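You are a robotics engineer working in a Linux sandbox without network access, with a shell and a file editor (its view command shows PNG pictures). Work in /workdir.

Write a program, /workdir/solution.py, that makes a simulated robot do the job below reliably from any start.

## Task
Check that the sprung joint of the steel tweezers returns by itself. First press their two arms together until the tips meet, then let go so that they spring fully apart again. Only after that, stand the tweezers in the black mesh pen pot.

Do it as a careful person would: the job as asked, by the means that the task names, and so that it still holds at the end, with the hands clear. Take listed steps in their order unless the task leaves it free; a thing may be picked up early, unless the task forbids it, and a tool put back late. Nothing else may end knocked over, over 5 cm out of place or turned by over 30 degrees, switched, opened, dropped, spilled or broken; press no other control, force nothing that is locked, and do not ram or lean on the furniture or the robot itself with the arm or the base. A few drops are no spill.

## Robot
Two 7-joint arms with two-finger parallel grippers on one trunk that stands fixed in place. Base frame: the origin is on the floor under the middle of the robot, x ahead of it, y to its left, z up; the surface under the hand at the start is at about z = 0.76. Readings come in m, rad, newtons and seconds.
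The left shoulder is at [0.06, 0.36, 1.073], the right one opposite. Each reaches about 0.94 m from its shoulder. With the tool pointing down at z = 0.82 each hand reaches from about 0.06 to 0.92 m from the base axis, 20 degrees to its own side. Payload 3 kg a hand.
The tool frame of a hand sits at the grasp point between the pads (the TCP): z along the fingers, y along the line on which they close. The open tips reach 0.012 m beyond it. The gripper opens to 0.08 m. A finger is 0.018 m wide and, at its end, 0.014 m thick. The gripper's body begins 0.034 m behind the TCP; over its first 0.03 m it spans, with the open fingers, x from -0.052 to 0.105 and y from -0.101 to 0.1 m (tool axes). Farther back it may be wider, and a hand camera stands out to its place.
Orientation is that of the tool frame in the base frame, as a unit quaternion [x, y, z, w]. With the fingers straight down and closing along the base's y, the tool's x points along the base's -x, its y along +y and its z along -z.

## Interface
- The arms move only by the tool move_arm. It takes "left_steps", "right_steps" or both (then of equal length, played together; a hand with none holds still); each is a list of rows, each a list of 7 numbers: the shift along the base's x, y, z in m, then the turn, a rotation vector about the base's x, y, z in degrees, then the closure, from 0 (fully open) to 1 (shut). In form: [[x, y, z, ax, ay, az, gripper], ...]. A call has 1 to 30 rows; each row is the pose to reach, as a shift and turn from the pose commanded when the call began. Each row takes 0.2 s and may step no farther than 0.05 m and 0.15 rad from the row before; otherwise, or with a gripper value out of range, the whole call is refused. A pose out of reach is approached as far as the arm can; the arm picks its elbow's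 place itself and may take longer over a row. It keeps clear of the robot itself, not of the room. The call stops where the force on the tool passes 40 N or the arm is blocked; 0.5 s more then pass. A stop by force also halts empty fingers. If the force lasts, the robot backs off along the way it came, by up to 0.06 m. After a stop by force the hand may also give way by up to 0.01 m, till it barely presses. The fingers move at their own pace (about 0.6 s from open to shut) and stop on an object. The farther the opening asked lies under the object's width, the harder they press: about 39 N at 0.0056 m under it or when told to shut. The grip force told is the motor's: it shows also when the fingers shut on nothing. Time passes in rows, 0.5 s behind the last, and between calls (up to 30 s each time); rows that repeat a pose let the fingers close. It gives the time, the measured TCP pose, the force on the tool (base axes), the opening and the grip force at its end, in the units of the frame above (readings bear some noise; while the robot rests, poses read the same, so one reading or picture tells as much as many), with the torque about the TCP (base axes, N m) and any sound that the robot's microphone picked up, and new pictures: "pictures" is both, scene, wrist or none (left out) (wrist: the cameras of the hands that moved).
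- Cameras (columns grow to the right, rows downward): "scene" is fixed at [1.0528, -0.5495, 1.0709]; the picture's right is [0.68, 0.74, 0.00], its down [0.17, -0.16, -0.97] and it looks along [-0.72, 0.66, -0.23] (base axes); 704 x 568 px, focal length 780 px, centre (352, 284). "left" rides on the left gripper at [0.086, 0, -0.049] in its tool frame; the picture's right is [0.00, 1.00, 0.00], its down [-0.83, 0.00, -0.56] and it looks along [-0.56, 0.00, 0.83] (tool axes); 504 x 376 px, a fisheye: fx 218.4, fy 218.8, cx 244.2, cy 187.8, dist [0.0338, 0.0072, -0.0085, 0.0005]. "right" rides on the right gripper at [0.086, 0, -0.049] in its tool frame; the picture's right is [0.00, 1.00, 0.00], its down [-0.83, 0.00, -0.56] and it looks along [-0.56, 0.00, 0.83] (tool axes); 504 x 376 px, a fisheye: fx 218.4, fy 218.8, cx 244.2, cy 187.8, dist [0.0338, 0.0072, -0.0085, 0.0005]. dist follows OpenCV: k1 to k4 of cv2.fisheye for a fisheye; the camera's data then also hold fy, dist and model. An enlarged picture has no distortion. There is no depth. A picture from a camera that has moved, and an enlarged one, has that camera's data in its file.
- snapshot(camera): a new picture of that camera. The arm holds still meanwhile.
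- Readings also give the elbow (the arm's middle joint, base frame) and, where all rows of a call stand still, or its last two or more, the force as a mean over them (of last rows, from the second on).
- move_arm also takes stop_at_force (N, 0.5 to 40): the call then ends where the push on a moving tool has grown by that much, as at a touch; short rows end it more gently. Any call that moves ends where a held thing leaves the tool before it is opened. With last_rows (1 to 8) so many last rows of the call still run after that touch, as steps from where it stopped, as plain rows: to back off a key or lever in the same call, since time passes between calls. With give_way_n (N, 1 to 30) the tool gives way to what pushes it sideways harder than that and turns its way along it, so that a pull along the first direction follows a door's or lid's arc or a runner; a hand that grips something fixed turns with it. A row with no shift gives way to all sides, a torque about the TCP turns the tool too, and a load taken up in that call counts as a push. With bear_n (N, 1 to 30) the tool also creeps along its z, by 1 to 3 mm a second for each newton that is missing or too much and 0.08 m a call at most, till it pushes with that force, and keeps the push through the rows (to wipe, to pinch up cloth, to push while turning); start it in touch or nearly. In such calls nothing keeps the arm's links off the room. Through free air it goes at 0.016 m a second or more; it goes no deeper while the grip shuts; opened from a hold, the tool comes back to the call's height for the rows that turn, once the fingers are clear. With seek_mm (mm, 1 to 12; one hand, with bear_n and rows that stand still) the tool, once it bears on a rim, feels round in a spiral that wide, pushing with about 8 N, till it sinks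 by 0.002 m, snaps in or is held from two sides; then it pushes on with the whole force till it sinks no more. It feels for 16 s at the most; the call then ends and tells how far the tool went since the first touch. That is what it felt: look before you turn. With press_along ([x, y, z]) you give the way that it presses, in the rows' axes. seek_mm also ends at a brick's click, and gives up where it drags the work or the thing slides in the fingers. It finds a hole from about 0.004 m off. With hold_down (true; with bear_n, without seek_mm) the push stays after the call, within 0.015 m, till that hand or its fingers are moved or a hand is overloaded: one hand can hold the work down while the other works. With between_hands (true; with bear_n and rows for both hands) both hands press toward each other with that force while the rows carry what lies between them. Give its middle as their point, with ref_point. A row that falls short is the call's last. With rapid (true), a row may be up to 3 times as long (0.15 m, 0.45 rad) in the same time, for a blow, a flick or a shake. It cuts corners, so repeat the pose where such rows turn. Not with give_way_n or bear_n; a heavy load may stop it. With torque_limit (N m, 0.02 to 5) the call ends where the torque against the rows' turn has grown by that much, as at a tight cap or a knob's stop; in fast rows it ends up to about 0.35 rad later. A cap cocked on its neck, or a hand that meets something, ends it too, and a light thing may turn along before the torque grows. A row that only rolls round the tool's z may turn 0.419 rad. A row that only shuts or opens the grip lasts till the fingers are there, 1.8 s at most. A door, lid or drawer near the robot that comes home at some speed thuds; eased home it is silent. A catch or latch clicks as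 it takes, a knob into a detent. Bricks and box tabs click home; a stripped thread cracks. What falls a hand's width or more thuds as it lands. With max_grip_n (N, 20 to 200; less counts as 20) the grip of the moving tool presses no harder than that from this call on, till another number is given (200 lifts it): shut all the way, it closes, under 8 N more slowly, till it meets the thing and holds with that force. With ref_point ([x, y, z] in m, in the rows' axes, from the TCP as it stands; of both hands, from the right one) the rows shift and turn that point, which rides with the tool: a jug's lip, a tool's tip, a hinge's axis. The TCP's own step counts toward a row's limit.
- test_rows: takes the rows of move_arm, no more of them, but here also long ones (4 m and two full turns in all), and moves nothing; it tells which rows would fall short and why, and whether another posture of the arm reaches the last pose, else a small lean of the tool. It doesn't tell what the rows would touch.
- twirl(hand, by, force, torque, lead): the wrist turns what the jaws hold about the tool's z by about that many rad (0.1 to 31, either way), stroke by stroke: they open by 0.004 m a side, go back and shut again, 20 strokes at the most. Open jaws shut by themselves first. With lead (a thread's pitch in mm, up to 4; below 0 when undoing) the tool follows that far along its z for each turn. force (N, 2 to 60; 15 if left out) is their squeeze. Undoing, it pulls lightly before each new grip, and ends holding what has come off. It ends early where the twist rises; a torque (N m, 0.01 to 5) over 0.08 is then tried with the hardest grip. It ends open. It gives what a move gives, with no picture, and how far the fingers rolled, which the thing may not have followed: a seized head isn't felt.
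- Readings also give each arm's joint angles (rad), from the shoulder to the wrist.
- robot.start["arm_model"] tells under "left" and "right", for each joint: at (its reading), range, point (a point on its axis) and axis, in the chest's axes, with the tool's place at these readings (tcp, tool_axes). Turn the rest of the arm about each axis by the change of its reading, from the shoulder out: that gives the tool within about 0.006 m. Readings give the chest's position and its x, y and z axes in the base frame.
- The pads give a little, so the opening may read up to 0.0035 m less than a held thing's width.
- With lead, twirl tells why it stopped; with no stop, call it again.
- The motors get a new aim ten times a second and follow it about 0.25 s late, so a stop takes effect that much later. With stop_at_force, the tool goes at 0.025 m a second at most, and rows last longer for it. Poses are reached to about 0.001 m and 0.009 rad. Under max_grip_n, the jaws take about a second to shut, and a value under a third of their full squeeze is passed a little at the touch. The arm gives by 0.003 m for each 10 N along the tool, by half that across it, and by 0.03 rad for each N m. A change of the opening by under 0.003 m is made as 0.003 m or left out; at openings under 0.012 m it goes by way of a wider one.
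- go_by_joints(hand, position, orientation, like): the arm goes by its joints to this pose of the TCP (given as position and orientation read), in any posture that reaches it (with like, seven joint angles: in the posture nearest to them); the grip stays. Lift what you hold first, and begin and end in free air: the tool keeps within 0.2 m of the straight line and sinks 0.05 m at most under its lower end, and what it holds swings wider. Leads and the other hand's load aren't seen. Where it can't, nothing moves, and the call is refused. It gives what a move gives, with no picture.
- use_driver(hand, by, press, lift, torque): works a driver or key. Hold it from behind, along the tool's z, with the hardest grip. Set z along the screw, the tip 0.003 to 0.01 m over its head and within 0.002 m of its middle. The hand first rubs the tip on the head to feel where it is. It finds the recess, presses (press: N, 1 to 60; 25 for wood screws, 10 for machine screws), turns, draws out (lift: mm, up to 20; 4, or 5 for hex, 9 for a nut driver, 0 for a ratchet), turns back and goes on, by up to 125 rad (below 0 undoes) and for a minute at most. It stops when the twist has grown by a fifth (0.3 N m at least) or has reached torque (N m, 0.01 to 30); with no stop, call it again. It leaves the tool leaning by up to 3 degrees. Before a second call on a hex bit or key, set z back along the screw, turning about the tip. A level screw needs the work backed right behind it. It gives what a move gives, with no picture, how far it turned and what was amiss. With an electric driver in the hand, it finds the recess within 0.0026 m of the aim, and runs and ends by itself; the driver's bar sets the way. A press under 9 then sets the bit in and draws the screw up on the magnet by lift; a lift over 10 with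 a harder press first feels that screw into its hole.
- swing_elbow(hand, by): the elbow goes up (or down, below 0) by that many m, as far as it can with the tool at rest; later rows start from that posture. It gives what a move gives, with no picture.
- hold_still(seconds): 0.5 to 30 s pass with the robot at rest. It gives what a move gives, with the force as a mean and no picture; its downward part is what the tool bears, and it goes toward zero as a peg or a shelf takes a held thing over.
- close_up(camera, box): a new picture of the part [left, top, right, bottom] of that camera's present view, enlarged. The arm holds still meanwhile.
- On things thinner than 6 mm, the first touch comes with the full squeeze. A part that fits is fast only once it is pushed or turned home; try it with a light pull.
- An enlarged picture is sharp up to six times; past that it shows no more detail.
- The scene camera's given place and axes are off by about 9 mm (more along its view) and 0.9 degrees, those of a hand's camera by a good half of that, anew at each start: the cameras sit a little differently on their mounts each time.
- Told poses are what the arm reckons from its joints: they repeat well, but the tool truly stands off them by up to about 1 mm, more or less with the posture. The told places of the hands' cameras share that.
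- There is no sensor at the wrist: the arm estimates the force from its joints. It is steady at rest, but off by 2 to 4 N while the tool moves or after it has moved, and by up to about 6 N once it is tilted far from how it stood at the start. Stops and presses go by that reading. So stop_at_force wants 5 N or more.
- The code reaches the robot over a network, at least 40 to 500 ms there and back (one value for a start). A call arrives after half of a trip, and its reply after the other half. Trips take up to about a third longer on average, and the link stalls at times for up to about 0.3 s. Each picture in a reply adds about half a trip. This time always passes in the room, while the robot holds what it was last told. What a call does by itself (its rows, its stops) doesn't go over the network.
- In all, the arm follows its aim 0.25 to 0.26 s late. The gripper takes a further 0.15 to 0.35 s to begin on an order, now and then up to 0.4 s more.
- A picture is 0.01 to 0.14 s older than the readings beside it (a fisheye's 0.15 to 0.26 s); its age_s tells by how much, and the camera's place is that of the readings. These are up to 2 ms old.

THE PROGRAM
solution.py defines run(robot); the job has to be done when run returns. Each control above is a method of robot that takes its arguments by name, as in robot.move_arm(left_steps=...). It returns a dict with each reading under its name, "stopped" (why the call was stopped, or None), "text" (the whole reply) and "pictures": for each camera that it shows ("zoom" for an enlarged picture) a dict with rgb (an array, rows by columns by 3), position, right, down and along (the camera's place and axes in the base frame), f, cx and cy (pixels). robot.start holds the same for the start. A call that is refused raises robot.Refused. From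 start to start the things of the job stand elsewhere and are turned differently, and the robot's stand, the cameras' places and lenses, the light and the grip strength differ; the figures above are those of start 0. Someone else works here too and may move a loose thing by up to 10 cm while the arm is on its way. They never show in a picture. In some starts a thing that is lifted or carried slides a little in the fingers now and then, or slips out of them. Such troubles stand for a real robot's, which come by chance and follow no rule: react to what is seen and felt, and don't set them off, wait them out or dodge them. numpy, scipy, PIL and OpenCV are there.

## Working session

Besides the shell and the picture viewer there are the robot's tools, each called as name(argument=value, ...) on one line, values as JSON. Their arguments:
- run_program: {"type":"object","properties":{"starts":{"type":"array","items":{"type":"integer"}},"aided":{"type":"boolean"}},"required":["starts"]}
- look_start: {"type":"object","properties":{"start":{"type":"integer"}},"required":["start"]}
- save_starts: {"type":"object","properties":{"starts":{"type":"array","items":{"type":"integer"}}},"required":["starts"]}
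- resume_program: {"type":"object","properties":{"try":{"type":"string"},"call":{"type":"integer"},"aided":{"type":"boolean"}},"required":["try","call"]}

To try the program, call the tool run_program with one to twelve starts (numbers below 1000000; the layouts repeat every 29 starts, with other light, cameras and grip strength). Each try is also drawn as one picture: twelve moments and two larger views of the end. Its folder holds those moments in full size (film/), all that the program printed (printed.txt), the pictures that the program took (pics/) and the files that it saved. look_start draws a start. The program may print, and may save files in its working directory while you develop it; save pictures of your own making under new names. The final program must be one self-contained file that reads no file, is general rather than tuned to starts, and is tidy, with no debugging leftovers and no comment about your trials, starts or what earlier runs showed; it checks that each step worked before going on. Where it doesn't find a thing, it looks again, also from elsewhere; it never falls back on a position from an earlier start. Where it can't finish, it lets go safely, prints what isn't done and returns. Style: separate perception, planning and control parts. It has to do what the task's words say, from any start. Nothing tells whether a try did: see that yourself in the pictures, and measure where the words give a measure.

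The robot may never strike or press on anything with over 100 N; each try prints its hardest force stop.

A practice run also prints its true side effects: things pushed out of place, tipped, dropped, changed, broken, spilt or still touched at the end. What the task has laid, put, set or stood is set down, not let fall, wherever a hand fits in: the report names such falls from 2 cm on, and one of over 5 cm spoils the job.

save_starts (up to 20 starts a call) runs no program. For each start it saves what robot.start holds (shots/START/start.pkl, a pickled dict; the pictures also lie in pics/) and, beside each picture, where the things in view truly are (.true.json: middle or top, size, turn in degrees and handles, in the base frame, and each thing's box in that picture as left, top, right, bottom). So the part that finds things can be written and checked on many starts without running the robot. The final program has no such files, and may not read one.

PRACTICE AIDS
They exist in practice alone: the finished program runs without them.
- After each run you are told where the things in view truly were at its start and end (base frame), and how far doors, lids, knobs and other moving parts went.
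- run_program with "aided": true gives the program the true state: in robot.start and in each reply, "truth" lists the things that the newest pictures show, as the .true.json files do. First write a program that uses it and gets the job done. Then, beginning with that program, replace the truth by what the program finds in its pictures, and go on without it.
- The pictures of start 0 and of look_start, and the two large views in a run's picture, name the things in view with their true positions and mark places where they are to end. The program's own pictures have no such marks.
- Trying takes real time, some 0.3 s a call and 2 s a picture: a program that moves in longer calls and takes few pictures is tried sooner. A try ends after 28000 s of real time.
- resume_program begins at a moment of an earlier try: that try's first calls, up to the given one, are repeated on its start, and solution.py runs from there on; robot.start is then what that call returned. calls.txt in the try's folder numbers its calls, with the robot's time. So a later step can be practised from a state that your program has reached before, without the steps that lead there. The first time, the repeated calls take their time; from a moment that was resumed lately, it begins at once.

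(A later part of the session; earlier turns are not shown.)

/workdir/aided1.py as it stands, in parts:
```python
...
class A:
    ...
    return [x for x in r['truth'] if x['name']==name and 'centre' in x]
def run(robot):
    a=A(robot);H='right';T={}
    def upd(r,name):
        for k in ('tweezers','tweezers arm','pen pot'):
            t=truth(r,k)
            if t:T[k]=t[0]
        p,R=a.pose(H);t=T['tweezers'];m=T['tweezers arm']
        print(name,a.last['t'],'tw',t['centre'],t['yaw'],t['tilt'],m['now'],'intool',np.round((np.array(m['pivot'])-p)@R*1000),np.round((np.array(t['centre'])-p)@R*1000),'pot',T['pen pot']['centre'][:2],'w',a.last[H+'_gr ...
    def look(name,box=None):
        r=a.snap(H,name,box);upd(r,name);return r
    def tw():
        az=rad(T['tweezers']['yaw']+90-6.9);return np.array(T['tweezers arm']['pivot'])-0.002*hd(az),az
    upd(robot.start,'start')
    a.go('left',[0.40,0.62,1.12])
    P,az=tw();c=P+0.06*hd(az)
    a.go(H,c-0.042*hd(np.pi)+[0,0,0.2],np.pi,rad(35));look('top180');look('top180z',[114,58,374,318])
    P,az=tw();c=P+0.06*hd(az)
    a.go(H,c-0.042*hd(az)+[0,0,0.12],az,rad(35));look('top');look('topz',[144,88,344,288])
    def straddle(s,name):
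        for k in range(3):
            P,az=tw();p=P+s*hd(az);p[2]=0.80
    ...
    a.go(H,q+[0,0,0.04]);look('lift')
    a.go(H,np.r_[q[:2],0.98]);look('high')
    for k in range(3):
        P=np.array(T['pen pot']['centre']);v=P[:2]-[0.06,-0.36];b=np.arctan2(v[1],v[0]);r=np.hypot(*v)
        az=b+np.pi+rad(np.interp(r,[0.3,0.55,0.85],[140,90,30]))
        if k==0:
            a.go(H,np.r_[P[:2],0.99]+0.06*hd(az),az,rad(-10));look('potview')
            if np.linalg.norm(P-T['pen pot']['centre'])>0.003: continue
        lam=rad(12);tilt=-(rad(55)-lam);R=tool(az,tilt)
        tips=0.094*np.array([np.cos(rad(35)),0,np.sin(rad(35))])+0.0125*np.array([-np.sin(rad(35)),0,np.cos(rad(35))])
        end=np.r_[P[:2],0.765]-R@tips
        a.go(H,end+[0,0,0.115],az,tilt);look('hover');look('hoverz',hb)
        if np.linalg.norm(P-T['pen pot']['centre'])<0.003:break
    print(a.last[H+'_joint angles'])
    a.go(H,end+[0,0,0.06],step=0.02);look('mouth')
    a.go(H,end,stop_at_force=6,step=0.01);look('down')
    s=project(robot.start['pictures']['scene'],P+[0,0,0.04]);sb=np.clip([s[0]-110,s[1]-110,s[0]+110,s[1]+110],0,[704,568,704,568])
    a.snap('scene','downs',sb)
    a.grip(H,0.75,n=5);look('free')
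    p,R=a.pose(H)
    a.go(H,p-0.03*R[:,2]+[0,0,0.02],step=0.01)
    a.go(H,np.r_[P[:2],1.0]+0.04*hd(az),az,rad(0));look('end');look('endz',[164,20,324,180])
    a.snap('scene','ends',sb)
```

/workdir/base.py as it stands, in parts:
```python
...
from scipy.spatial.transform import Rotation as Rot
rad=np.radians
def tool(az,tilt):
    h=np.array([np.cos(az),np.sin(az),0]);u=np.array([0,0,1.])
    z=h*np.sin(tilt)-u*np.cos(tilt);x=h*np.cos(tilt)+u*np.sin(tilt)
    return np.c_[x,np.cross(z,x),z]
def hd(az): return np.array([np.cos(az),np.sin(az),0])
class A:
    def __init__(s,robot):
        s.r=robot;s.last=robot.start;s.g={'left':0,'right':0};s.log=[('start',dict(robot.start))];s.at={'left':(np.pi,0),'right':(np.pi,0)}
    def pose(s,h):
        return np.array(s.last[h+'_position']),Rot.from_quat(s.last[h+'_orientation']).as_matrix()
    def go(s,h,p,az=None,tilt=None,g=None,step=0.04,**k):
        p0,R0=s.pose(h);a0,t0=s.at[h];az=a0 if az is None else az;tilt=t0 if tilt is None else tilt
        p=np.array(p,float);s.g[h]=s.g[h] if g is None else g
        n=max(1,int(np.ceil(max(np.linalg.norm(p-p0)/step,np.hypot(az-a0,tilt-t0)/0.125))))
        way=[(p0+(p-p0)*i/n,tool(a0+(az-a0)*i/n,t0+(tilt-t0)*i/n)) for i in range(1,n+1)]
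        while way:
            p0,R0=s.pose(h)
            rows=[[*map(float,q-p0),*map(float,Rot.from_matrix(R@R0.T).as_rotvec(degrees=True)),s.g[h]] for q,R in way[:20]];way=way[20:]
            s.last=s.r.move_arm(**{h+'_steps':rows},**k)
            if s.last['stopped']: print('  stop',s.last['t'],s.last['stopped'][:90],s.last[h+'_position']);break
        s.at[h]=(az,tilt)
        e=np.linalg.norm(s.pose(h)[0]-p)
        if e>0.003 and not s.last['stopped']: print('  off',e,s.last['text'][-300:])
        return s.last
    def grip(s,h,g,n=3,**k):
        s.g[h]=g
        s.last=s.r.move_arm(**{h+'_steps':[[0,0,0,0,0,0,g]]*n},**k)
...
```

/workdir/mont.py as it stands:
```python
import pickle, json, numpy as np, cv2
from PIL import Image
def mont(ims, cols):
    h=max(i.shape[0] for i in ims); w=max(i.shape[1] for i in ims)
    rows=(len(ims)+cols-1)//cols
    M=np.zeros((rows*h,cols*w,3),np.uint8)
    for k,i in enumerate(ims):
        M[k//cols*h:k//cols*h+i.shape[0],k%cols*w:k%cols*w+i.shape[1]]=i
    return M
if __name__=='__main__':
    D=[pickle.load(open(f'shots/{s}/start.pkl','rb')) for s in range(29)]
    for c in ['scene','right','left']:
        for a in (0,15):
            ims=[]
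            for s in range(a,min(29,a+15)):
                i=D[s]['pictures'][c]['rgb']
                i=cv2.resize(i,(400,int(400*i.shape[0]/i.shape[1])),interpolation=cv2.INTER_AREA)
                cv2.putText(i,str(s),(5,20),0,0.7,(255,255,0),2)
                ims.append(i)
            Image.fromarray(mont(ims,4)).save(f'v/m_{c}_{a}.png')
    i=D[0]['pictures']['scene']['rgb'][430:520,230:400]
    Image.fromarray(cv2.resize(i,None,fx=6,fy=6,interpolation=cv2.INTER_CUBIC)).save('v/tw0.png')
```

run_program(starts=[0,1,22,26], aided=true)

```text
start 0: the program ran to its end; ended at 52 s after 47 calls; force stops 0; side effects: none; picture: runs/005_start0/film.png
truly, at the start (base frame, m): tweezers arm middle [0.591, -0.166, 0.767], turned to -0.0 degrees (shut 0.0, open 4.0); tweezers middle [0.584, -0.156, 0.767], turned 0.0 degrees; pen pot top [0.399, 0.235, 0.764], turned 29.0 degrees; plywood disc middle [0.55, -0.35, 0.763], turned -50.0 degrees; plywood disc middle [0.68, -0.35, 0.763], turned -90.0 degrees; hard rubber glue board middle [0.59, -0.16, 0.761], turned -88.0 degrees; bulb tester switch middle [0.794, -0.34, 0.785], turned to -11.0 degrees (shut -11.0, open 11.0); glue gun switch middle [0.765, 0.008, 0.788], slid to -0.0 (shut 0.0, open 0.006); plastic grass tuft middle [0.677, -0.017, 0.769], turned -102.0 degrees; glue gun trigger middle [0.806, 0.029, 0.776], turned to -0.0 degrees (shut 0.0, open 20.0); pen pot middle [0.399, 0.235, 0.809], turned 29.0 degrees; glue gun cord middle [0.829, 0.028, 0.774]; glue gun middle [0.796, 0.02, 0.776], turned -90.0 degrees; glue stick in the gun middle [0.824, -0.045, 0.774], slid to -0.0 (shut 0.0, open 0.045); wide craft stick middle [0.614, 0.513, 0.761], turned -23.0 degrees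; bulb tester cord middle [0.948, -0.362, 0.808]
truly, at the end (base frame, m): tweezers arm middle [0.384, 0.243, 0.828], turned to -0.0 degrees (shut 0.0, open 4.0); tweezers middle [0.391, 0.25, 0.821], turned -107.0 degrees; pen pot top [0.399, 0.235, 0.764], turned 29.0 degrees; pen pot middle [0.399, 0.235, 0.809], turned 29.0 degrees; wood chip middle [0.672, 0.176, 0.761], turned -90.0 degrees; plastic grass tuft middle [0.677, -0.017, 0.769], turned -102.0 degrees; wide craft stick middle [0.614, 0.513, 0.761], turned -23.0 degrees; glue gun switch middle [0.765, 0.008, 0.788], slid to -0.0 (shut 0.0, open 0.006)
truly, parts that move: tweezers arm turns from 0 (shut) to 4 (open) degrees: -0 at the start, -0 to 4.1 on the way, -0 at the end; bulb tester switch turns from -11 (shut) to 11 (open) degrees: -11 at the start, -11 to -11 on the way, -11 at the end; glue gun switch slides from 0 (shut) to 6 (open) mm: -0 at the start, -0 to -0 on the way, -0 at the end; glue gun trigger turns from 0 (shut) to 20 (open) degrees: -0 at the start, -0 to -0 on the way, -0 at the end; glue stick in the gun slides from 0 (shut) to 45 (open) mm: -0 at the start, -0 to -0 on the way, -0 at the end
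the tool changed by as much as was asked; the  [0.5885, -0.1587, 0.7785]
astride 14.1 tw [0.584, -0.156, 0.767] 0.0 0 -0.0 intool [-55.  -1. -23.] [-6. -5. 11.] pot [0.399, 0.235] w 0.0324 [1.4, 0.1, -0.3]
before 14.1 tw [0.584, -0.156, 0.767] 0.0 0 -0.0 intool [-55.  -1. -23.] [-6. -5. 11.] pot [0.399, 0.235] w 0.0324 [1.4, 0.1, -0.3]
shut 17.2 tw [0.586, -0.157, 0.767] -1.0 0 4.1 intool [-54.   1. -23.] [-6. -3. 11.] pot [0.399, 0.235] w 0.0063 [1.5, -0.1, -0.3]
after 19.1 tw [0.584, -0.156, 0.767] 1.0 0 -0.0 intool [-54.   1. -23.] [-6. -5. 11.] pot [0.399, 0.235] w 0.0324 [1.3, 0.1, -0.4]
pick_over 21.1 tw [0.584, -0.156, 0.767] 1.0 0 -0.0 intool [-43.   0.  11.] [ 6. -5. 46.] pot [0.399, 0.235] w 0.0324 [0.5, 0.4, -0.7]
  stop 23.4 stopped in row 7 (right hand): the force on the tool changed by as much as was asked; the  [0.5859, -0.1889, 0.7784]
grip 26.1 tw [0.587, -0.156, 0.767] 0.0 2 4.1 intool [-28.   2.  -6.] [20. -2. 29.] pot [0.399, 0.235] w 0.0075 [1.2, -0.1, 0.3]
gripz 26.1 tw [0.587, -0.156, 0.767] 0.0 2 4.1 intool [-28.   2.  -6.] [20. -2. 29.] pot [0.399, 0.235] w 0.0075 [1.2, -0.1, 0.3]
lift 27.4 tw [0.587, -0.156, 0.806] 0.0 2 4.1 intool [-28.   2.  -7.] [20. -2. 29.] pot [0.399, 0.235] w 0.0075 [0.7, -0.6, 0.1]
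high 29.3 tw [0.587, -0.156, 0.968] 1.0 2 4.1 intool [-29.   1.  -7.] [20. -2. 29.] pot [0.399, 0.235] w 0.0075 [-0.2, 0.5, -1.1]
potview 37.4 tw [0.441, 0.176, 0.959] -142.0 49 4.1 intool [-29.   1.  -9.] [18. -3. 29.] pot [0.399, 0.235] w 0.0075 [1.0, -0.6, -1.7]
hover 39.3 tw [0.394, 0.249, 0.941] -146.0 81 4.1 intool [-28.   1.  -8.] [18. -4. 29.] pot [0.399, 0.235] w 0.0075 [0.6, 0.1, -1.3]
hoverz 39.3 tw [0.394, 0.249, 0.941] -146.0 81 4.1 intool [-28.   1.  -8.] [18. -4. 29.] pot [0.399, 0.235] w 0.0075 [0.6, 0.1, -1.3]
[0.126, 0.675, 0.949, 1.862, 0.304, 0.613, -1.503]
mouth 41.0 tw [0.394, 0.249, 0.886] -146.0 82 4.1 intool [-29.   2.  -8.] [17. -4. 29.] pot [0.399, 0.235] w 0.0075 [-0.1, 0.7, 0.0]
down 44.3 tw [0.395, 0.248, 0.826] -147.0 82 4.1 intool [-29.   1.  -8.] [18. -3. 29.] pot [0.399, 0.235] w 0.0075 [0.7, 0.5, 0.6]
free 46.7 tw [0.391, 0.25, 0.821] -106.0 64 -0.0 intool [-29.  22.   8.] [19. -1. 35.] pot [0.399, 0.235] w 0.0204 [0.4, 0.3, 0.2]
end 50.8 tw [0.391, 0.25, 0.821] -107.0 64 -0.0 intool [-73.  22. 127.] [-57.  -1. 180.] pot [0.399, 0.235] w 0.0204 [1.4, 0.5, -0.7]
endz 50.8 tw [0.391, 0.25, 0.821] -107.0 64 -0.0 intool [-73.  22. 127.] [-57.  -1. 180.] pot [0.399, 0.235] w 0.0204 [1.4, 0.5, -0.7]

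start 1: the program ran to its end; ended at 54 s after 47 calls; force stops 0; side effects: none; picture: runs/005_start1/film.png
truly, at the start (base frame, m): tweezers arm middle [0.591, -0.066, 0.767], turned to -0.0 degrees (shut 0.0, open 4.0); tweezers middle [0.584, -0.056, 0.767], turned 0.0 degrees; pen pot top [0.326, 0.056, 0.764], turned -165.0 degrees; plywood disc middle [0.55, -0.25, 0.763], turned -50.0 degrees; pen pot middle [0.326, 0.056, 0.809], turned -165.0 degrees; plastic grass tuft middle [0.677, 0.083, 0.769], turned -102.0 degrees; plywood disc middle [0.68, -0.25, 0.763], turned -90.0 degrees; hard rubber glue board middle [0.59, -0.06, 0.761], turned -88.0 degrees; bulb tester switch middle [0.794, -0.24, 0.785], turned to -11.0 degrees (shut -11.0, open 11.0); glue gun trigger middle [0.806, 0.129, 0.776], turned to -0.0 degrees (shut 0.0, open 20.0); glue gun middle [0.796, 0.12, 0.776], turned -90.0 degrees; glue gun cord middle [0.829, 0.128, 0.774]; glue stick in the gun middle [0.824, 0.055, 0.774], slid to -0.0 (shut 0.0, open 0.045)
truly, at the end (base frame, m): tweezers arm middle [0.3, 0.06, 0.831], turned to -0.0 degrees (shut 0.0, open 4.0); tweezers middle [0.311, 0.059, 0.825], turned 178.0 degrees; pen pot top [0.326, 0.056, 0.764], turned -165.0 degrees; pen pot middle [0.326, 0.056, 0.809], turned -165.0 degrees; hard rubber glue board middle [0.59, -0.06, 0.761], turned -88.0 degrees; plastic grass tuft middle [0.677, 0.083, 0.769], turned -102.0 degrees; wide craft stick middle [0.614, 0.613, 0.761], turned -23.0 degrees; plywood disc middle [0.55, -0.25, 0.763], turned -50.0 degrees
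truly, parts that move: tweezers arm turns from 0 (shut) to 4 (open) degrees: -0 at the start, -0 to 4.1 on the way, -0 at the end; bulb tester switch turns from -11 (shut) to 11 (open) degrees: -11 at the start, -11 to -11 on the way, -11 at the end; glue gun trigger turns from 0 (shut) to 20 (open) degrees: -0 at the start, -0 to -0 on the way, -0 at the end; glue stick in the gun slides from 0 (shut) to 45 (open) mm: -0 at the start, -0 to -0 on the way, -0 at the end; glue gun switch slides from 0 (shut) to 6 (open) mm: -0 at the start, -0 to -0 on the way, -0 at the end
the tool changed by as much as was asked; the  [0.5887, -0.0592, 0.7776]
astride 15.8 tw [0.584, -0.056, 0.767] 0.0 0 -0.0 intool [-54.  -1. -24.] [-5. -5. 11.] pot [0.326, 0.056] w 0.0324 [0.4, 0.9, -0.1]
before 15.8 tw [0.584, -0.056, 0.767] 0.0 0 -0.0 intool [-54.  -1. -24.] [-5. -5. 11.] pot [0.326, 0.056] w 0.0324 [0.4, 0.9, -0.1]
shut 18.7 tw [0.587, -0.057, 0.767] -1.0 1 4.1 intool [-55.   1. -24.] [-6. -2. 10.] pot [0.326, 0.056] w 0.0061 [0.9, 0.4, -0.3]
after 20.6 tw [0.585, -0.056, 0.767] 0.0 0 -0.0 intool [-54.   0. -24.] [-5. -4. 11.] pot [0.326, 0.056] w 0.032 [1.0, 0.3, -0.4]
pick_over 22.7 tw [0.585, -0.056, 0.767] 0.0 0 -0.0 intool [-41.  -1.  11.] [ 8. -5. 46.] pot [0.326, 0.056] w 0.032 [2.1, -0.9, 0.5]
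  stop 24.9 stopped in row 6 (right hand): the force on the tool changed by as much as was asked; the  [0.5864, -0.0887, 0.7778]
grip 27.5 tw [0.587, -0.057, 0.767] -1.0 2 4.1 intool [-31.   1.  -7.] [18. -3. 27.] pot [0.326, 0.056] w 0.0072 [1.6, -0.7, -0.7]
gripz 27.5 tw [0.587, -0.057, 0.767] -1.0 2 4.1 intool [-31.   1.  -7.] [18. -3. 27.] pot [0.326, 0.056] w 0.0072 [1.6, -0.7, -0.7]
lift 28.8 tw [0.587, -0.058, 0.806] -1.0 1 4.1 intool [-30.   1.  -7.] [19. -2. 27.] pot [0.326, 0.056] w 0.0072 [1.1, 0.2, 0.6]
high 30.7 tw [0.587, -0.058, 0.969] -1.0 1 4.1 intool [-31.   2.  -7.] [19. -3. 27.] pot [0.326, 0.056] w 0.0072 [0.6, -1.3, -0.9]
potview 39.8 tw [0.395, 0.032, 0.961] -107.0 45 4.1 intool [-31.   2.  -7.] [18. -2. 27.] pot [0.326, 0.056] w 0.0072 [0.9, 0.6, 0.8]
hover 41.7 tw [0.315, 0.063, 0.942] -110.0 78 4.1 intool [-31.   1.  -6.] [18. -2. 28.] pot [0.326, 0.056] w 0.0072 [1.4, -2.4, 0.4]
hoverz 41.7 tw [0.315, 0.063, 0.942] -110.0 78 4.1 intool [-31.   1.  -6.] [18. -2. 28.] pot [0.326, 0.056] w 0.0072 [1.4, -2.4, 0.4]
[0.33, 0.155, 0.473, 2.199, 0.656, 1.213, -2.33]
mouth 43.4 tw [0.315, 0.063, 0.887] -110.0 78 4.1 intool [-31.   1.  -8.] [18. -3. 27.] pot [0.326, 0.056] w 0.0072 [2.4, -0.8, 1.0]
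down 46.7 tw [0.315, 0.063, 0.828] -110.0 78 4.1 intool [-31.   2.  -7.] [18. -3. 27.] pot [0.326, 0.056] w 0.0072 [0.7, -1.1, 0.9]
free 49.1 tw [0.311, 0.059, 0.825] 178.0 88 -0.0 intool [-37.   9.   7.] [18.  3. 31.] pot [0.326, 0.056] w 0.0202 [0.6, -1.2, 0.9]
end 53.0 tw [0.311, 0.059, 0.825] 178.0 88 -0.0 intool [-79.   9. 121.] [-55.   3. 176.] pot [0.326, 0.056] w 0.0202 [0.6, 0.5, -0.1]
endz 53.0 tw [0.311, 0.059, 0.825] 178.0 88 -0.0 intool [-79.   9. 121.] [-55.   3. 176.] pot [0.326, 0.056] w 0.0202 [0.6, 0.5, -0.1]

start 22: the program ran to its end; ended at 50 s after 47 calls; force stops 0; side effects: none; picture: runs/005_start22/film.png
truly, at the start (base frame, m): tweezers arm middle [0.591, -0.066, 0.767], turned to -0.0 degrees (shut 0.0, open 4.0); tweezers middle [0.584, -0.056, 0.767], turned 0.0 degrees; pen pot top [0.226, 0.138, 0.764], turned 103.0 degrees; plywood disc middle [0.55, -0.25, 0.763], turned -50.0 degrees; plastic grass tuft middle [0.677, 0.083, 0.769], turned -102.0 degrees; plywood disc middle [0.68, -0.25, 0.763], turned -90.0 degrees; hard rubber glue board middle [0.59, -0.06, 0.761], turned -88.0 degrees; glue gun trigger middle [0.806, 0.129, 0.776], turned to -0.0 degrees (shut 0.0, open 20.0); glue gun middle [0.796, 0.12, 0.776], turned -90.0 degrees; glue gun cord middle [0.829, 0.128, 0.774]; glue stick in the gun middle [0.824, 0.055, 0.774], slid to -0.0 (shut 0.0, open 0.045); pen pot middle [0.226, 0.138, 0.809], turned 103.0 degrees; bulb tester switch middle [0.794, -0.24, 0.785], turned to -11.0 degrees (shut -11.0, open 11.0)
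truly, at the end (base frame, m): tweezers arm middle [0.219, 0.135, 0.823], turned to -0.0 degrees (shut 0.0, open 4.0); tweezers middle [0.222, 0.144, 0.816], turned -73.0 degrees; pen pot top [0.226, 0.138, 0.764], turned 103.0 degrees; pen pot middle [0.226, 0.138, 0.809], turned 103.0 degrees; wide craft stick middle [0.614, 0.613, 0.761], turned -23.0 degrees; hard rubber glue board middle [0.59, -0.06, 0.761], turned -88.0 degrees
truly, parts that move: tweezers arm turns from 0 (shut) to 4 (open) degrees: -0 at the start, -0 to 4.1 on the way, -0 at the end; glue gun trigger turns from 0 (shut) to 20 (open) degrees: -0 at the start, -0 to -0 on the way, -0 at the end; glue stick in the gun slides from 0 (shut) to 45 (open) mm: -0 at the start, -0 to -0 on the way, -0 at the end; bulb tester switch turns from -11 (shut) to 11 (open) degrees: -11 at the start, -11 to -11 on the way, -11 at the end; glue gun switch slides from 0 (shut) to 6 (open) mm: -0 at the start, -0 to -0 on the way, -0 at the end
ged by as much as was asked; the  [0.5876, -0.058, 0.7783]
astride 14.0 tw [0.584, -0.056, 0.767] 0.0 0 -0.0 intool [-55.   0. -24.] [-6. -4. 11.] pot [0.226, 0.138] w 0.0319 [-2.5, -0.9, 0.8]
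before 14.0 tw [0.584, -0.056, 0.767] 0.0 0 -0.0 intool [-55.   0. -24.] [-6. -4. 11.] pot [0.226, 0.138] w 0.0319 [-2.5, -0.9, 0.8]
shut 16.9 tw [0.586, -0.056, 0.767] -1.0 0 4.1 intool [-55.   1. -24.] [-6. -2. 11.] pot [0.226, 0.138] w 0.0064 [-2.6, -0.8, 0.9]
after 18.6 tw [0.584, -0.056, 0.767] 1.0 0 -0.0 intool [-55.   1. -24.] [-6. -4. 11.] pot [0.226, 0.138] w 0.0323 [-2.5, -0.9, 0.9]
pick_over 20.7 tw [0.584, -0.056, 0.767] 1.0 0 -0.0 intool [-42.  -1.  11.] [ 7. -5. 45.] pot [0.226, 0.138] w 0.0323 [-2.4, 0.1, -0.9]
  stop 22.7 stopped in row 6 (right hand): the force on the tool changed by as much as was asked; the  [0.5852, -0.0886, 0.7784]
grip 25.1 tw [0.587, -0.056, 0.767] -1.0 1 4.1 intool [-29.   1.  -7.] [19. -2. 29.] pot [0.226, 0.138] w 0.0075 [-3.4, 0.7, -1.9]
gripz 25.1 tw [0.587, -0.056, 0.767] -1.0 1 4.1 intool [-29.   1.  -7.] [19. -2. 29.] pot [0.226, 0.138] w 0.0075 [-3.4, 0.7, -1.9]
lift 26.2 tw [0.586, -0.056, 0.806] -1.0 1 4.1 intool [-29.   2.  -7.] [19. -2. 28.] pot [0.226, 0.138] w 0.0075 [-2.4, 0.0, -1.3]
high 28.0 tw [0.587, -0.057, 0.968] 0.0 1 4.1 intool [-28.   1.  -7.] [20. -2. 29.] pot [0.226, 0.138] w 0.0075 [-3.7, -0.4, -1.0]
potview 37.1 tw [0.299, 0.123, 0.958] -98.0 46 4.1 intool [-30.   1.  -6.] [20. -2. 29.] pot [0.226, 0.138] w 0.0075 [-1.4, -0.1, 0.3]
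hover 38.9 tw [0.215, 0.144, 0.941] -102.0 79 4.1 intool [-30.   2.  -7.] [20. -3. 28.] pot [0.226, 0.138] w 0.0075 [-0.4, 0.7, 0.7]
hoverz 38.9 tw [0.215, 0.144, 0.941] -102.0 79 4.1 intool [-30.   2.  -7.] [20. -3. 28.] pot [0.226, 0.138] w 0.0075 [-0.4, 0.7, 0.7]
[0.391, 0.237, 0.684, 2.147, 0.642, 1.126, -2.213]
mouth 40.4 tw [0.215, 0.144, 0.885] -102.0 79 4.1 intool [-29.   2.  -7.] [20. -3. 28.] pot [0.226, 0.138] w 0.0075 [-1.4, -0.3, 0.2]
down 43.6 tw [0.214, 0.144, 0.826] -102.0 79 4.1 intool [-29.   2.  -6.] [19. -3. 28.] pot [0.226, 0.138] w 0.0075 [0.3, 1.1, 1.4]
free 45.9 tw [0.222, 0.144, 0.816] -73.0 56 -0.0 intool [-22.  17.  13.] [32. -5. 30.] pot [0.226, 0.138] w 0.0196 [0.5, 0.9, -0.2]
end 49.7 tw [0.222, 0.144, 0.816] -73.0 56 -0.0 intool [-73.  18. 135.] [-46.  -3. 184.] pot [0.226, 0.138] w 0.0196 [-1.3, 1.6, -1.0]
endz 49.7 tw [0.222, 0.144, 0.816] -73.0 56 -0.0 intool [-73.  18. 135.] [-46.  -3. 184.] pot [0.226, 0.138] w 0.0196 [-1.3, 1.6, -1.0]

start 26: the program ran to its end; ended at 55 s after 47 calls; force stops 0; side effects: none; picture: runs/005_start26/film.png
truly, at the start (base frame, m): tweezers arm middle [0.591, -0.166, 0.767], turned to -0.0 degrees (shut 0.0, open 4.0); tweezers middle [0.584, -0.156, 0.767], turned 0.0 degrees; pen pot top [0.298, -0.077, 0.764], turned 66.0 degrees; plywood disc middle [0.55, -0.35, 0.763], turned -50.0 degrees; plywood disc middle [0.68, -0.35, 0.763], turned -90.0 degrees; plastic grass tuft middle [0.677, -0.017, 0.769], turned -102.0 degrees; hard rubber glue board middle [0.59, -0.16, 0.761], turned -88.0 degrees; pen pot middle [0.298, -0.077, 0.809], turned 66.0 degrees; bulb tester switch middle [0.795, -0.34, 0.785], turned to -11.0 degrees (shut -11.0, open 11.0);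 glue gun trigger middle [0.806, 0.029, 0.776], turned to -0.0 degrees (shut 0.0, open 20.0); glue gun middle [0.796, 0.02, 0.776], turned -90.0 degrees; glue gun cord middle [0.829, 0.029, 0.774]; glue stick in the gun middle [0.824, -0.045, 0.774], slid to -0.0 (shut 0.0, open 0.045)
truly, at the end (base frame, m): tweezers arm middle [0.291, -0.077, 0.824], turned to -0.0 degrees (shut 0.0, open 4.0); tweezers middle [0.29, -0.068, 0.816], turned -44.0 degrees; pen pot top [0.298, -0.077, 0.764], turned 66.0 degrees; pen pot middle [0.298, -0.077, 0.809], turned 66.0 degrees; hard rubber glue board middle [0.59, -0.16, 0.761], turned -88.0 degrees; plastic grass tuft middle [0.677, -0.017, 0.769], turned -102.0 degrees; plywood disc middle [0.55, -0.35, 0.763], turned -50.0 degrees; wide craft stick middle [0.613, 0.513, 0.761], turned -23.0 degrees
truly, parts that move: tweezers arm turns from 0 (shut) to 4 (open) degrees: -0 at the start, -0 to 4.1 on the way, -0 at the end; bulb tester switch turns from -11 (shut) to 11 (open) degrees: -11 at the start, -11 to -11 on the way, -11 at the end; glue gun trigger turns from 0 (shut) to 20 (open) degrees: -0 at the start, -0 to -0 on the way, -0 at the end; glue stick in the gun slides from 0 (shut) to 45 (open) mm: -0 at the start, -0 to -0 on the way, -0 at the end; glue gun switch slides from 0 (shut) to 6 (open) mm: -0 at the start, -0 to -0 on the way, -0 at the end
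nged by as much as was asked; the  [0.5886, -0.158, 0.7783]
astride 15.2 tw [0.584, -0.156, 0.767] 0.0 0 -0.0 intool [-55.  -1. -24.] [-6. -5. 11.] pot [0.298, -0.077] w 0.0323 [-1.8, 1.1, 0.6]
before 15.2 tw [0.584, -0.156, 0.767] 0.0 0 -0.0 intool [-55.  -1. -24.] [-6. -5. 11.] pot [0.298, -0.077] w 0.0323 [-1.8, 1.1, 0.6]
shut 18.3 tw [0.587, -0.157, 0.767] -2.0 1 4.1 intool [-55.   1. -24.] [-6. -2. 10.] pot [0.298, -0.077] w 0.0063 [-1.8, 1.1, 0.6]
after 20.2 tw [0.585, -0.156, 0.767] 0.0 0 -0.0 intool [-55.   0. -24.] [-6. -4. 11.] pot [0.298, -0.077] w 0.0323 [-1.9, 1.1, 0.6]
pick_over 22.3 tw [0.585, -0.156, 0.767] 0.0 0 -0.0 intool [-43.  -0.  11.] [ 6. -5. 45.] pot [0.298, -0.077] w 0.0323 [-0.8, 0.8, 0.5]
  stop 24.7 stopped in row 7 (right hand): the force on the tool changed by as much as was asked; the  [0.5861, -0.189, 0.7783]
grip 27.3 tw [0.587, -0.157, 0.767] 0.0 1 4.1 intool [-30.   2.  -6.] [19. -3. 28.] pot [0.298, -0.077] w 0.0075 [-0.2, 2.0, -0.4]
gripz 27.3 tw [0.587, -0.157, 0.767] 0.0 1 4.1 intool [-30.   2.  -6.] [19. -3. 28.] pot [0.298, -0.077] w 0.0075 [-0.2, 2.0, -0.4]
lift 28.9 tw [0.587, -0.156, 0.806] 1.0 1 4.1 intool [-29.   2.  -6.] [20. -2. 29.] pot [0.298, -0.077] w 0.0075 [-0.6, 1.1, 1.5]
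high 30.9 tw [0.587, -0.157, 0.968] 0.0 1 4.1 intool [-30.   2.  -6.] [19. -3. 28.] pot [0.298, -0.077] w 0.0075 [-0.7, 1.2, -0.1]
potview 40.3 tw [0.372, -0.08, 0.958] -89.0 46 4.1 intool [-29.   2.  -6.] [20. -3. 29.] pot [0.298, -0.077] w 0.0075 [-0.2, 1.7, 1.2]
hover 42.3 tw [0.287, -0.072, 0.941] -93.0 78 4.1 intool [-29.   2.  -6.] [20. -4. 28.] pot [0.298, -0.077] w 0.0075 [-0.1, 2.3, 0.0]
hoverz 42.3 tw [0.287, -0.072, 0.941] -93.0 78 4.1 intool [-29.   2.  -6.] [20. -4. 28.] pot [0.298, -0.077] w 0.0075 [-0.1, 2.3, 0.0]
[0.63, -0.061, 0.017, 2.421, 0.471, 1.414, -2.662]
mouth 44.2 tw [0.286, -0.073, 0.885] -93.0 79 4.1 intool [-29.   2.  -7.] [20. -3. 28.] pot [0.298, -0.077] w 0.0075 [1.3, 2.5, 1.9]
down 47.6 tw [0.286, -0.073, 0.826] -93.0 78 4.1 intool [-29.   2.  -6.] [19. -3. 28.] pot [0.298, -0.077] w 0.0075 [1.5, 2.6, 1.7]
free 50.2 tw [0.289, -0.068, 0.816] -43.0 57 -0.0 intool [-23.  15.  12.] [28. -8. 34.] pot [0.298, -0.077] w 0.0195 [1.6, 2.5, 1.0]
end 54.3 tw [0.29, -0.068, 0.816] -44.0 57 -0.0 intool [-72.  16. 134.] [-48.  -8. 184.] pot [0.298, -0.077] w 0.0195 [0.7, 1.0, 0.2]
endz 54.3 tw [0.29, -0.068, 0.816] -44.0 57 -0.0 intool [-72.  16. 134.] [-48.  -8. 184.] pot [0.298, -0.077] w 0.0195 [0.7, 1.0, 0.2]
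```

```bash
cd /workdir; cat > sh2.py <<'E'
import sys, pickle, numpy as np, cv2
from PIL import Image
from mont import mont
out=sys.argv[1];cols=int(sys.argv[2]);W=int(sys.argv[3]);names=sys.argv[4].split(',')
ims=[]
for f in sys.argv[5:]:
    L=pickle.load(open(f+'/log.pkl','rb'))
    for n in names:
        for k,r in L:
            if k==n:
                i=list(r['pictures'].values())[0]['rgb'];s=W/max(i.shape[:2])
                i=cv2.resize(i,None,fx=s,fy=s,interpolation=cv2.INTER_AREA if s<1 else cv2.INTER_CUBIC)
                cv2.putText(i,f.split('start')[-1]+' '+n,(5,15),0,0.5,(255,255,0),1)
                ims.append(i)
Image.fromarray(mont(ims,cols)).save(out)
E
python3 sh2.py v/a.png 4 400 downs,ends,hover,endz runs/005_start{0,1,22,26}
```

```text
(no output)
```

View /workdir/v/a.png

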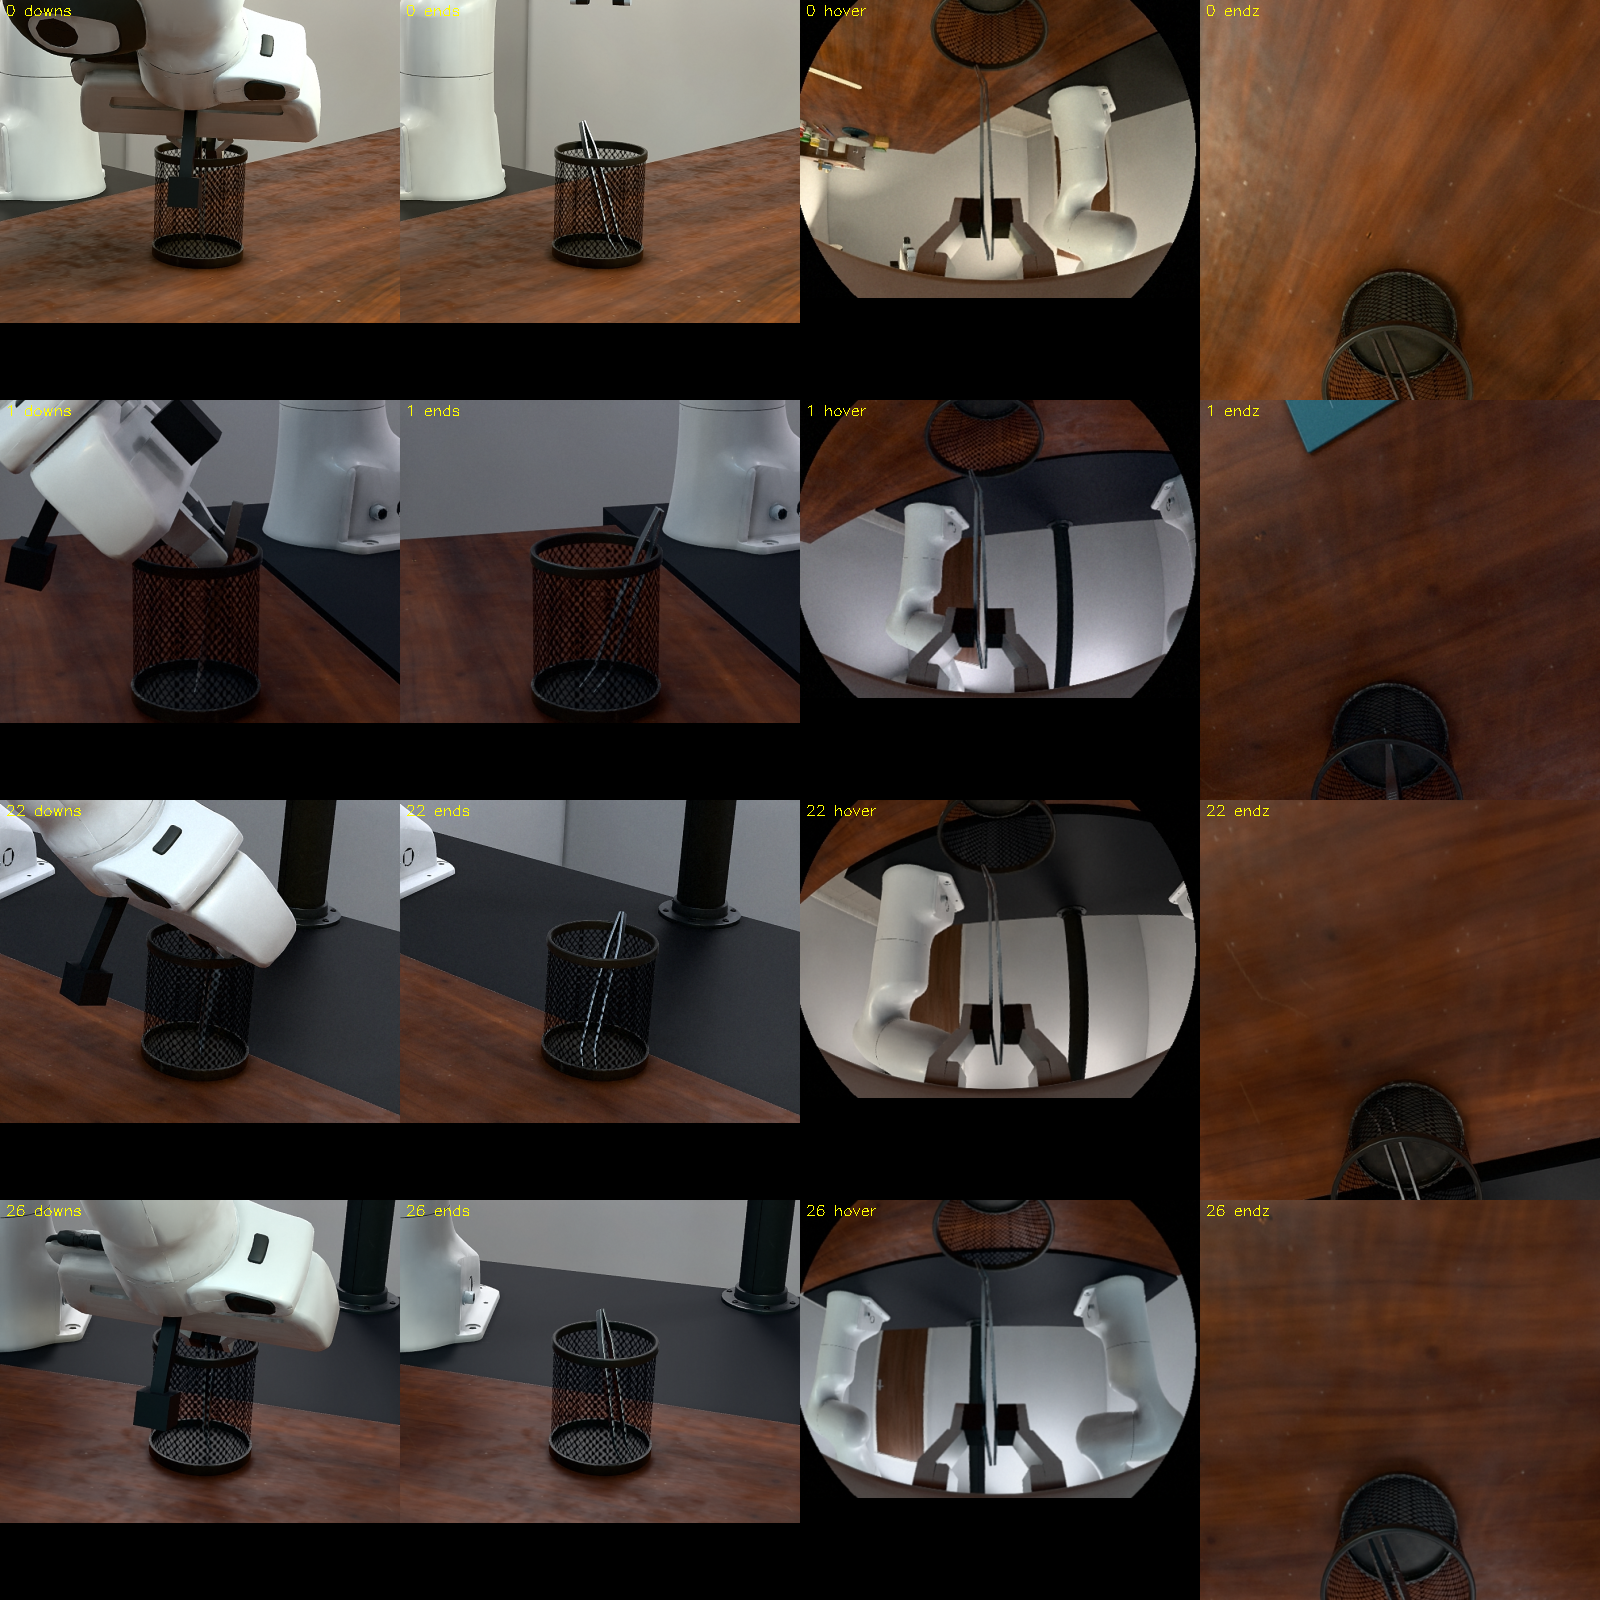

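```bash
cd /workdir; python3 - <<'E'
s=open('base.py').read()
s=s.replace("def tool(az,tilt):","def tool(az,tilt,roll=0):").replace("return np.c_[x,np.cross(z,x),z]","return Rot.from_rotvec(h*roll).as_matrix()@np.c_[x,np.cross(z,x),z]")
s=s.replace("tool(a0+(az-a0)*i/n,t0+(tilt-t0)*i/n))","tool(a0+(az-a0)*i/n,t0+(tilt-t0)*i/n,s.roll0+(s.roll-s.roll0)*i/n))").replace("        s.at[h]=(az,tilt)\n","        s.at[h]=(az,tilt);s.roll0=s.roll\n").replace("s.r=robot;","s.r=robot;s.roll=s.roll0=0;")
s=s.replace("rad=np.radians\n","rad=np.radians\ndef print(*a):\n    open('dbg.txt','a').write(' '.join(map(str,a))+'\\n')\n")
open('base.py','w').write(s)
t=open('aided1.py').read();t=t[t.index('def run('):]
t=t.replace("lam=rad(12);tilt=-(rad(55)-lam);R=tool(az,tilt)","lam=rad(LAM);tilt=-(rad(55)-lam);a.roll=rad(ROLL);R=tool(az,tilt,a.roll)")
t=t.replace("end=np.r_[P[:2],0.765]-R@tips","end=np.r_[P[:2],0.764]+(-0.025+0.094*np.tan(lam))*hd(az)-R@tips;end+=((P-end)@hd(az+np.pi/2))*hd(az+np.pi/2)")
t=t.replace("a.go(H,end,stop_at_force=6,step=0.01);look('down')","a.go(H,end+[0,0,0.012],stop_at_force=8,step=0.01);a.go(H,end-[0,0,0.008],stop_at_force=5,step=0.002);print('end',end,a.pose(H)[0]);look('down');a.go(H,a.pose(H)[0]+[0,0,0.0005])")
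t=t.replace("a.grip(H,0.75,n=5)","a.grip(H,0.825,n=5)").replace("    a.go(H,np.r_[P[:2],1.0]+0.04*hd(az),az,rad(0));look('end');look('endz',[164,20,324,180])","    a.roll=0;a.go(H,np.r_[P[:2],0.98]+0.0*hd(az),az,rad(10));look('end');look('endz',[144,88,344,288])")
t=t.replace("    upd(robot.start,'start')","    k=int(robot.start['left_position'][0]*1e4)%4;LAM=[7,12][k%2];ROLL=[0,-3][k//2];print('variant',LAM,ROLL)\n    upd(robot.start,'start')")
open('aided2.py','w').write(t)
open('solution.py','w').write(s+t)
E
```

```text
(no output)
```

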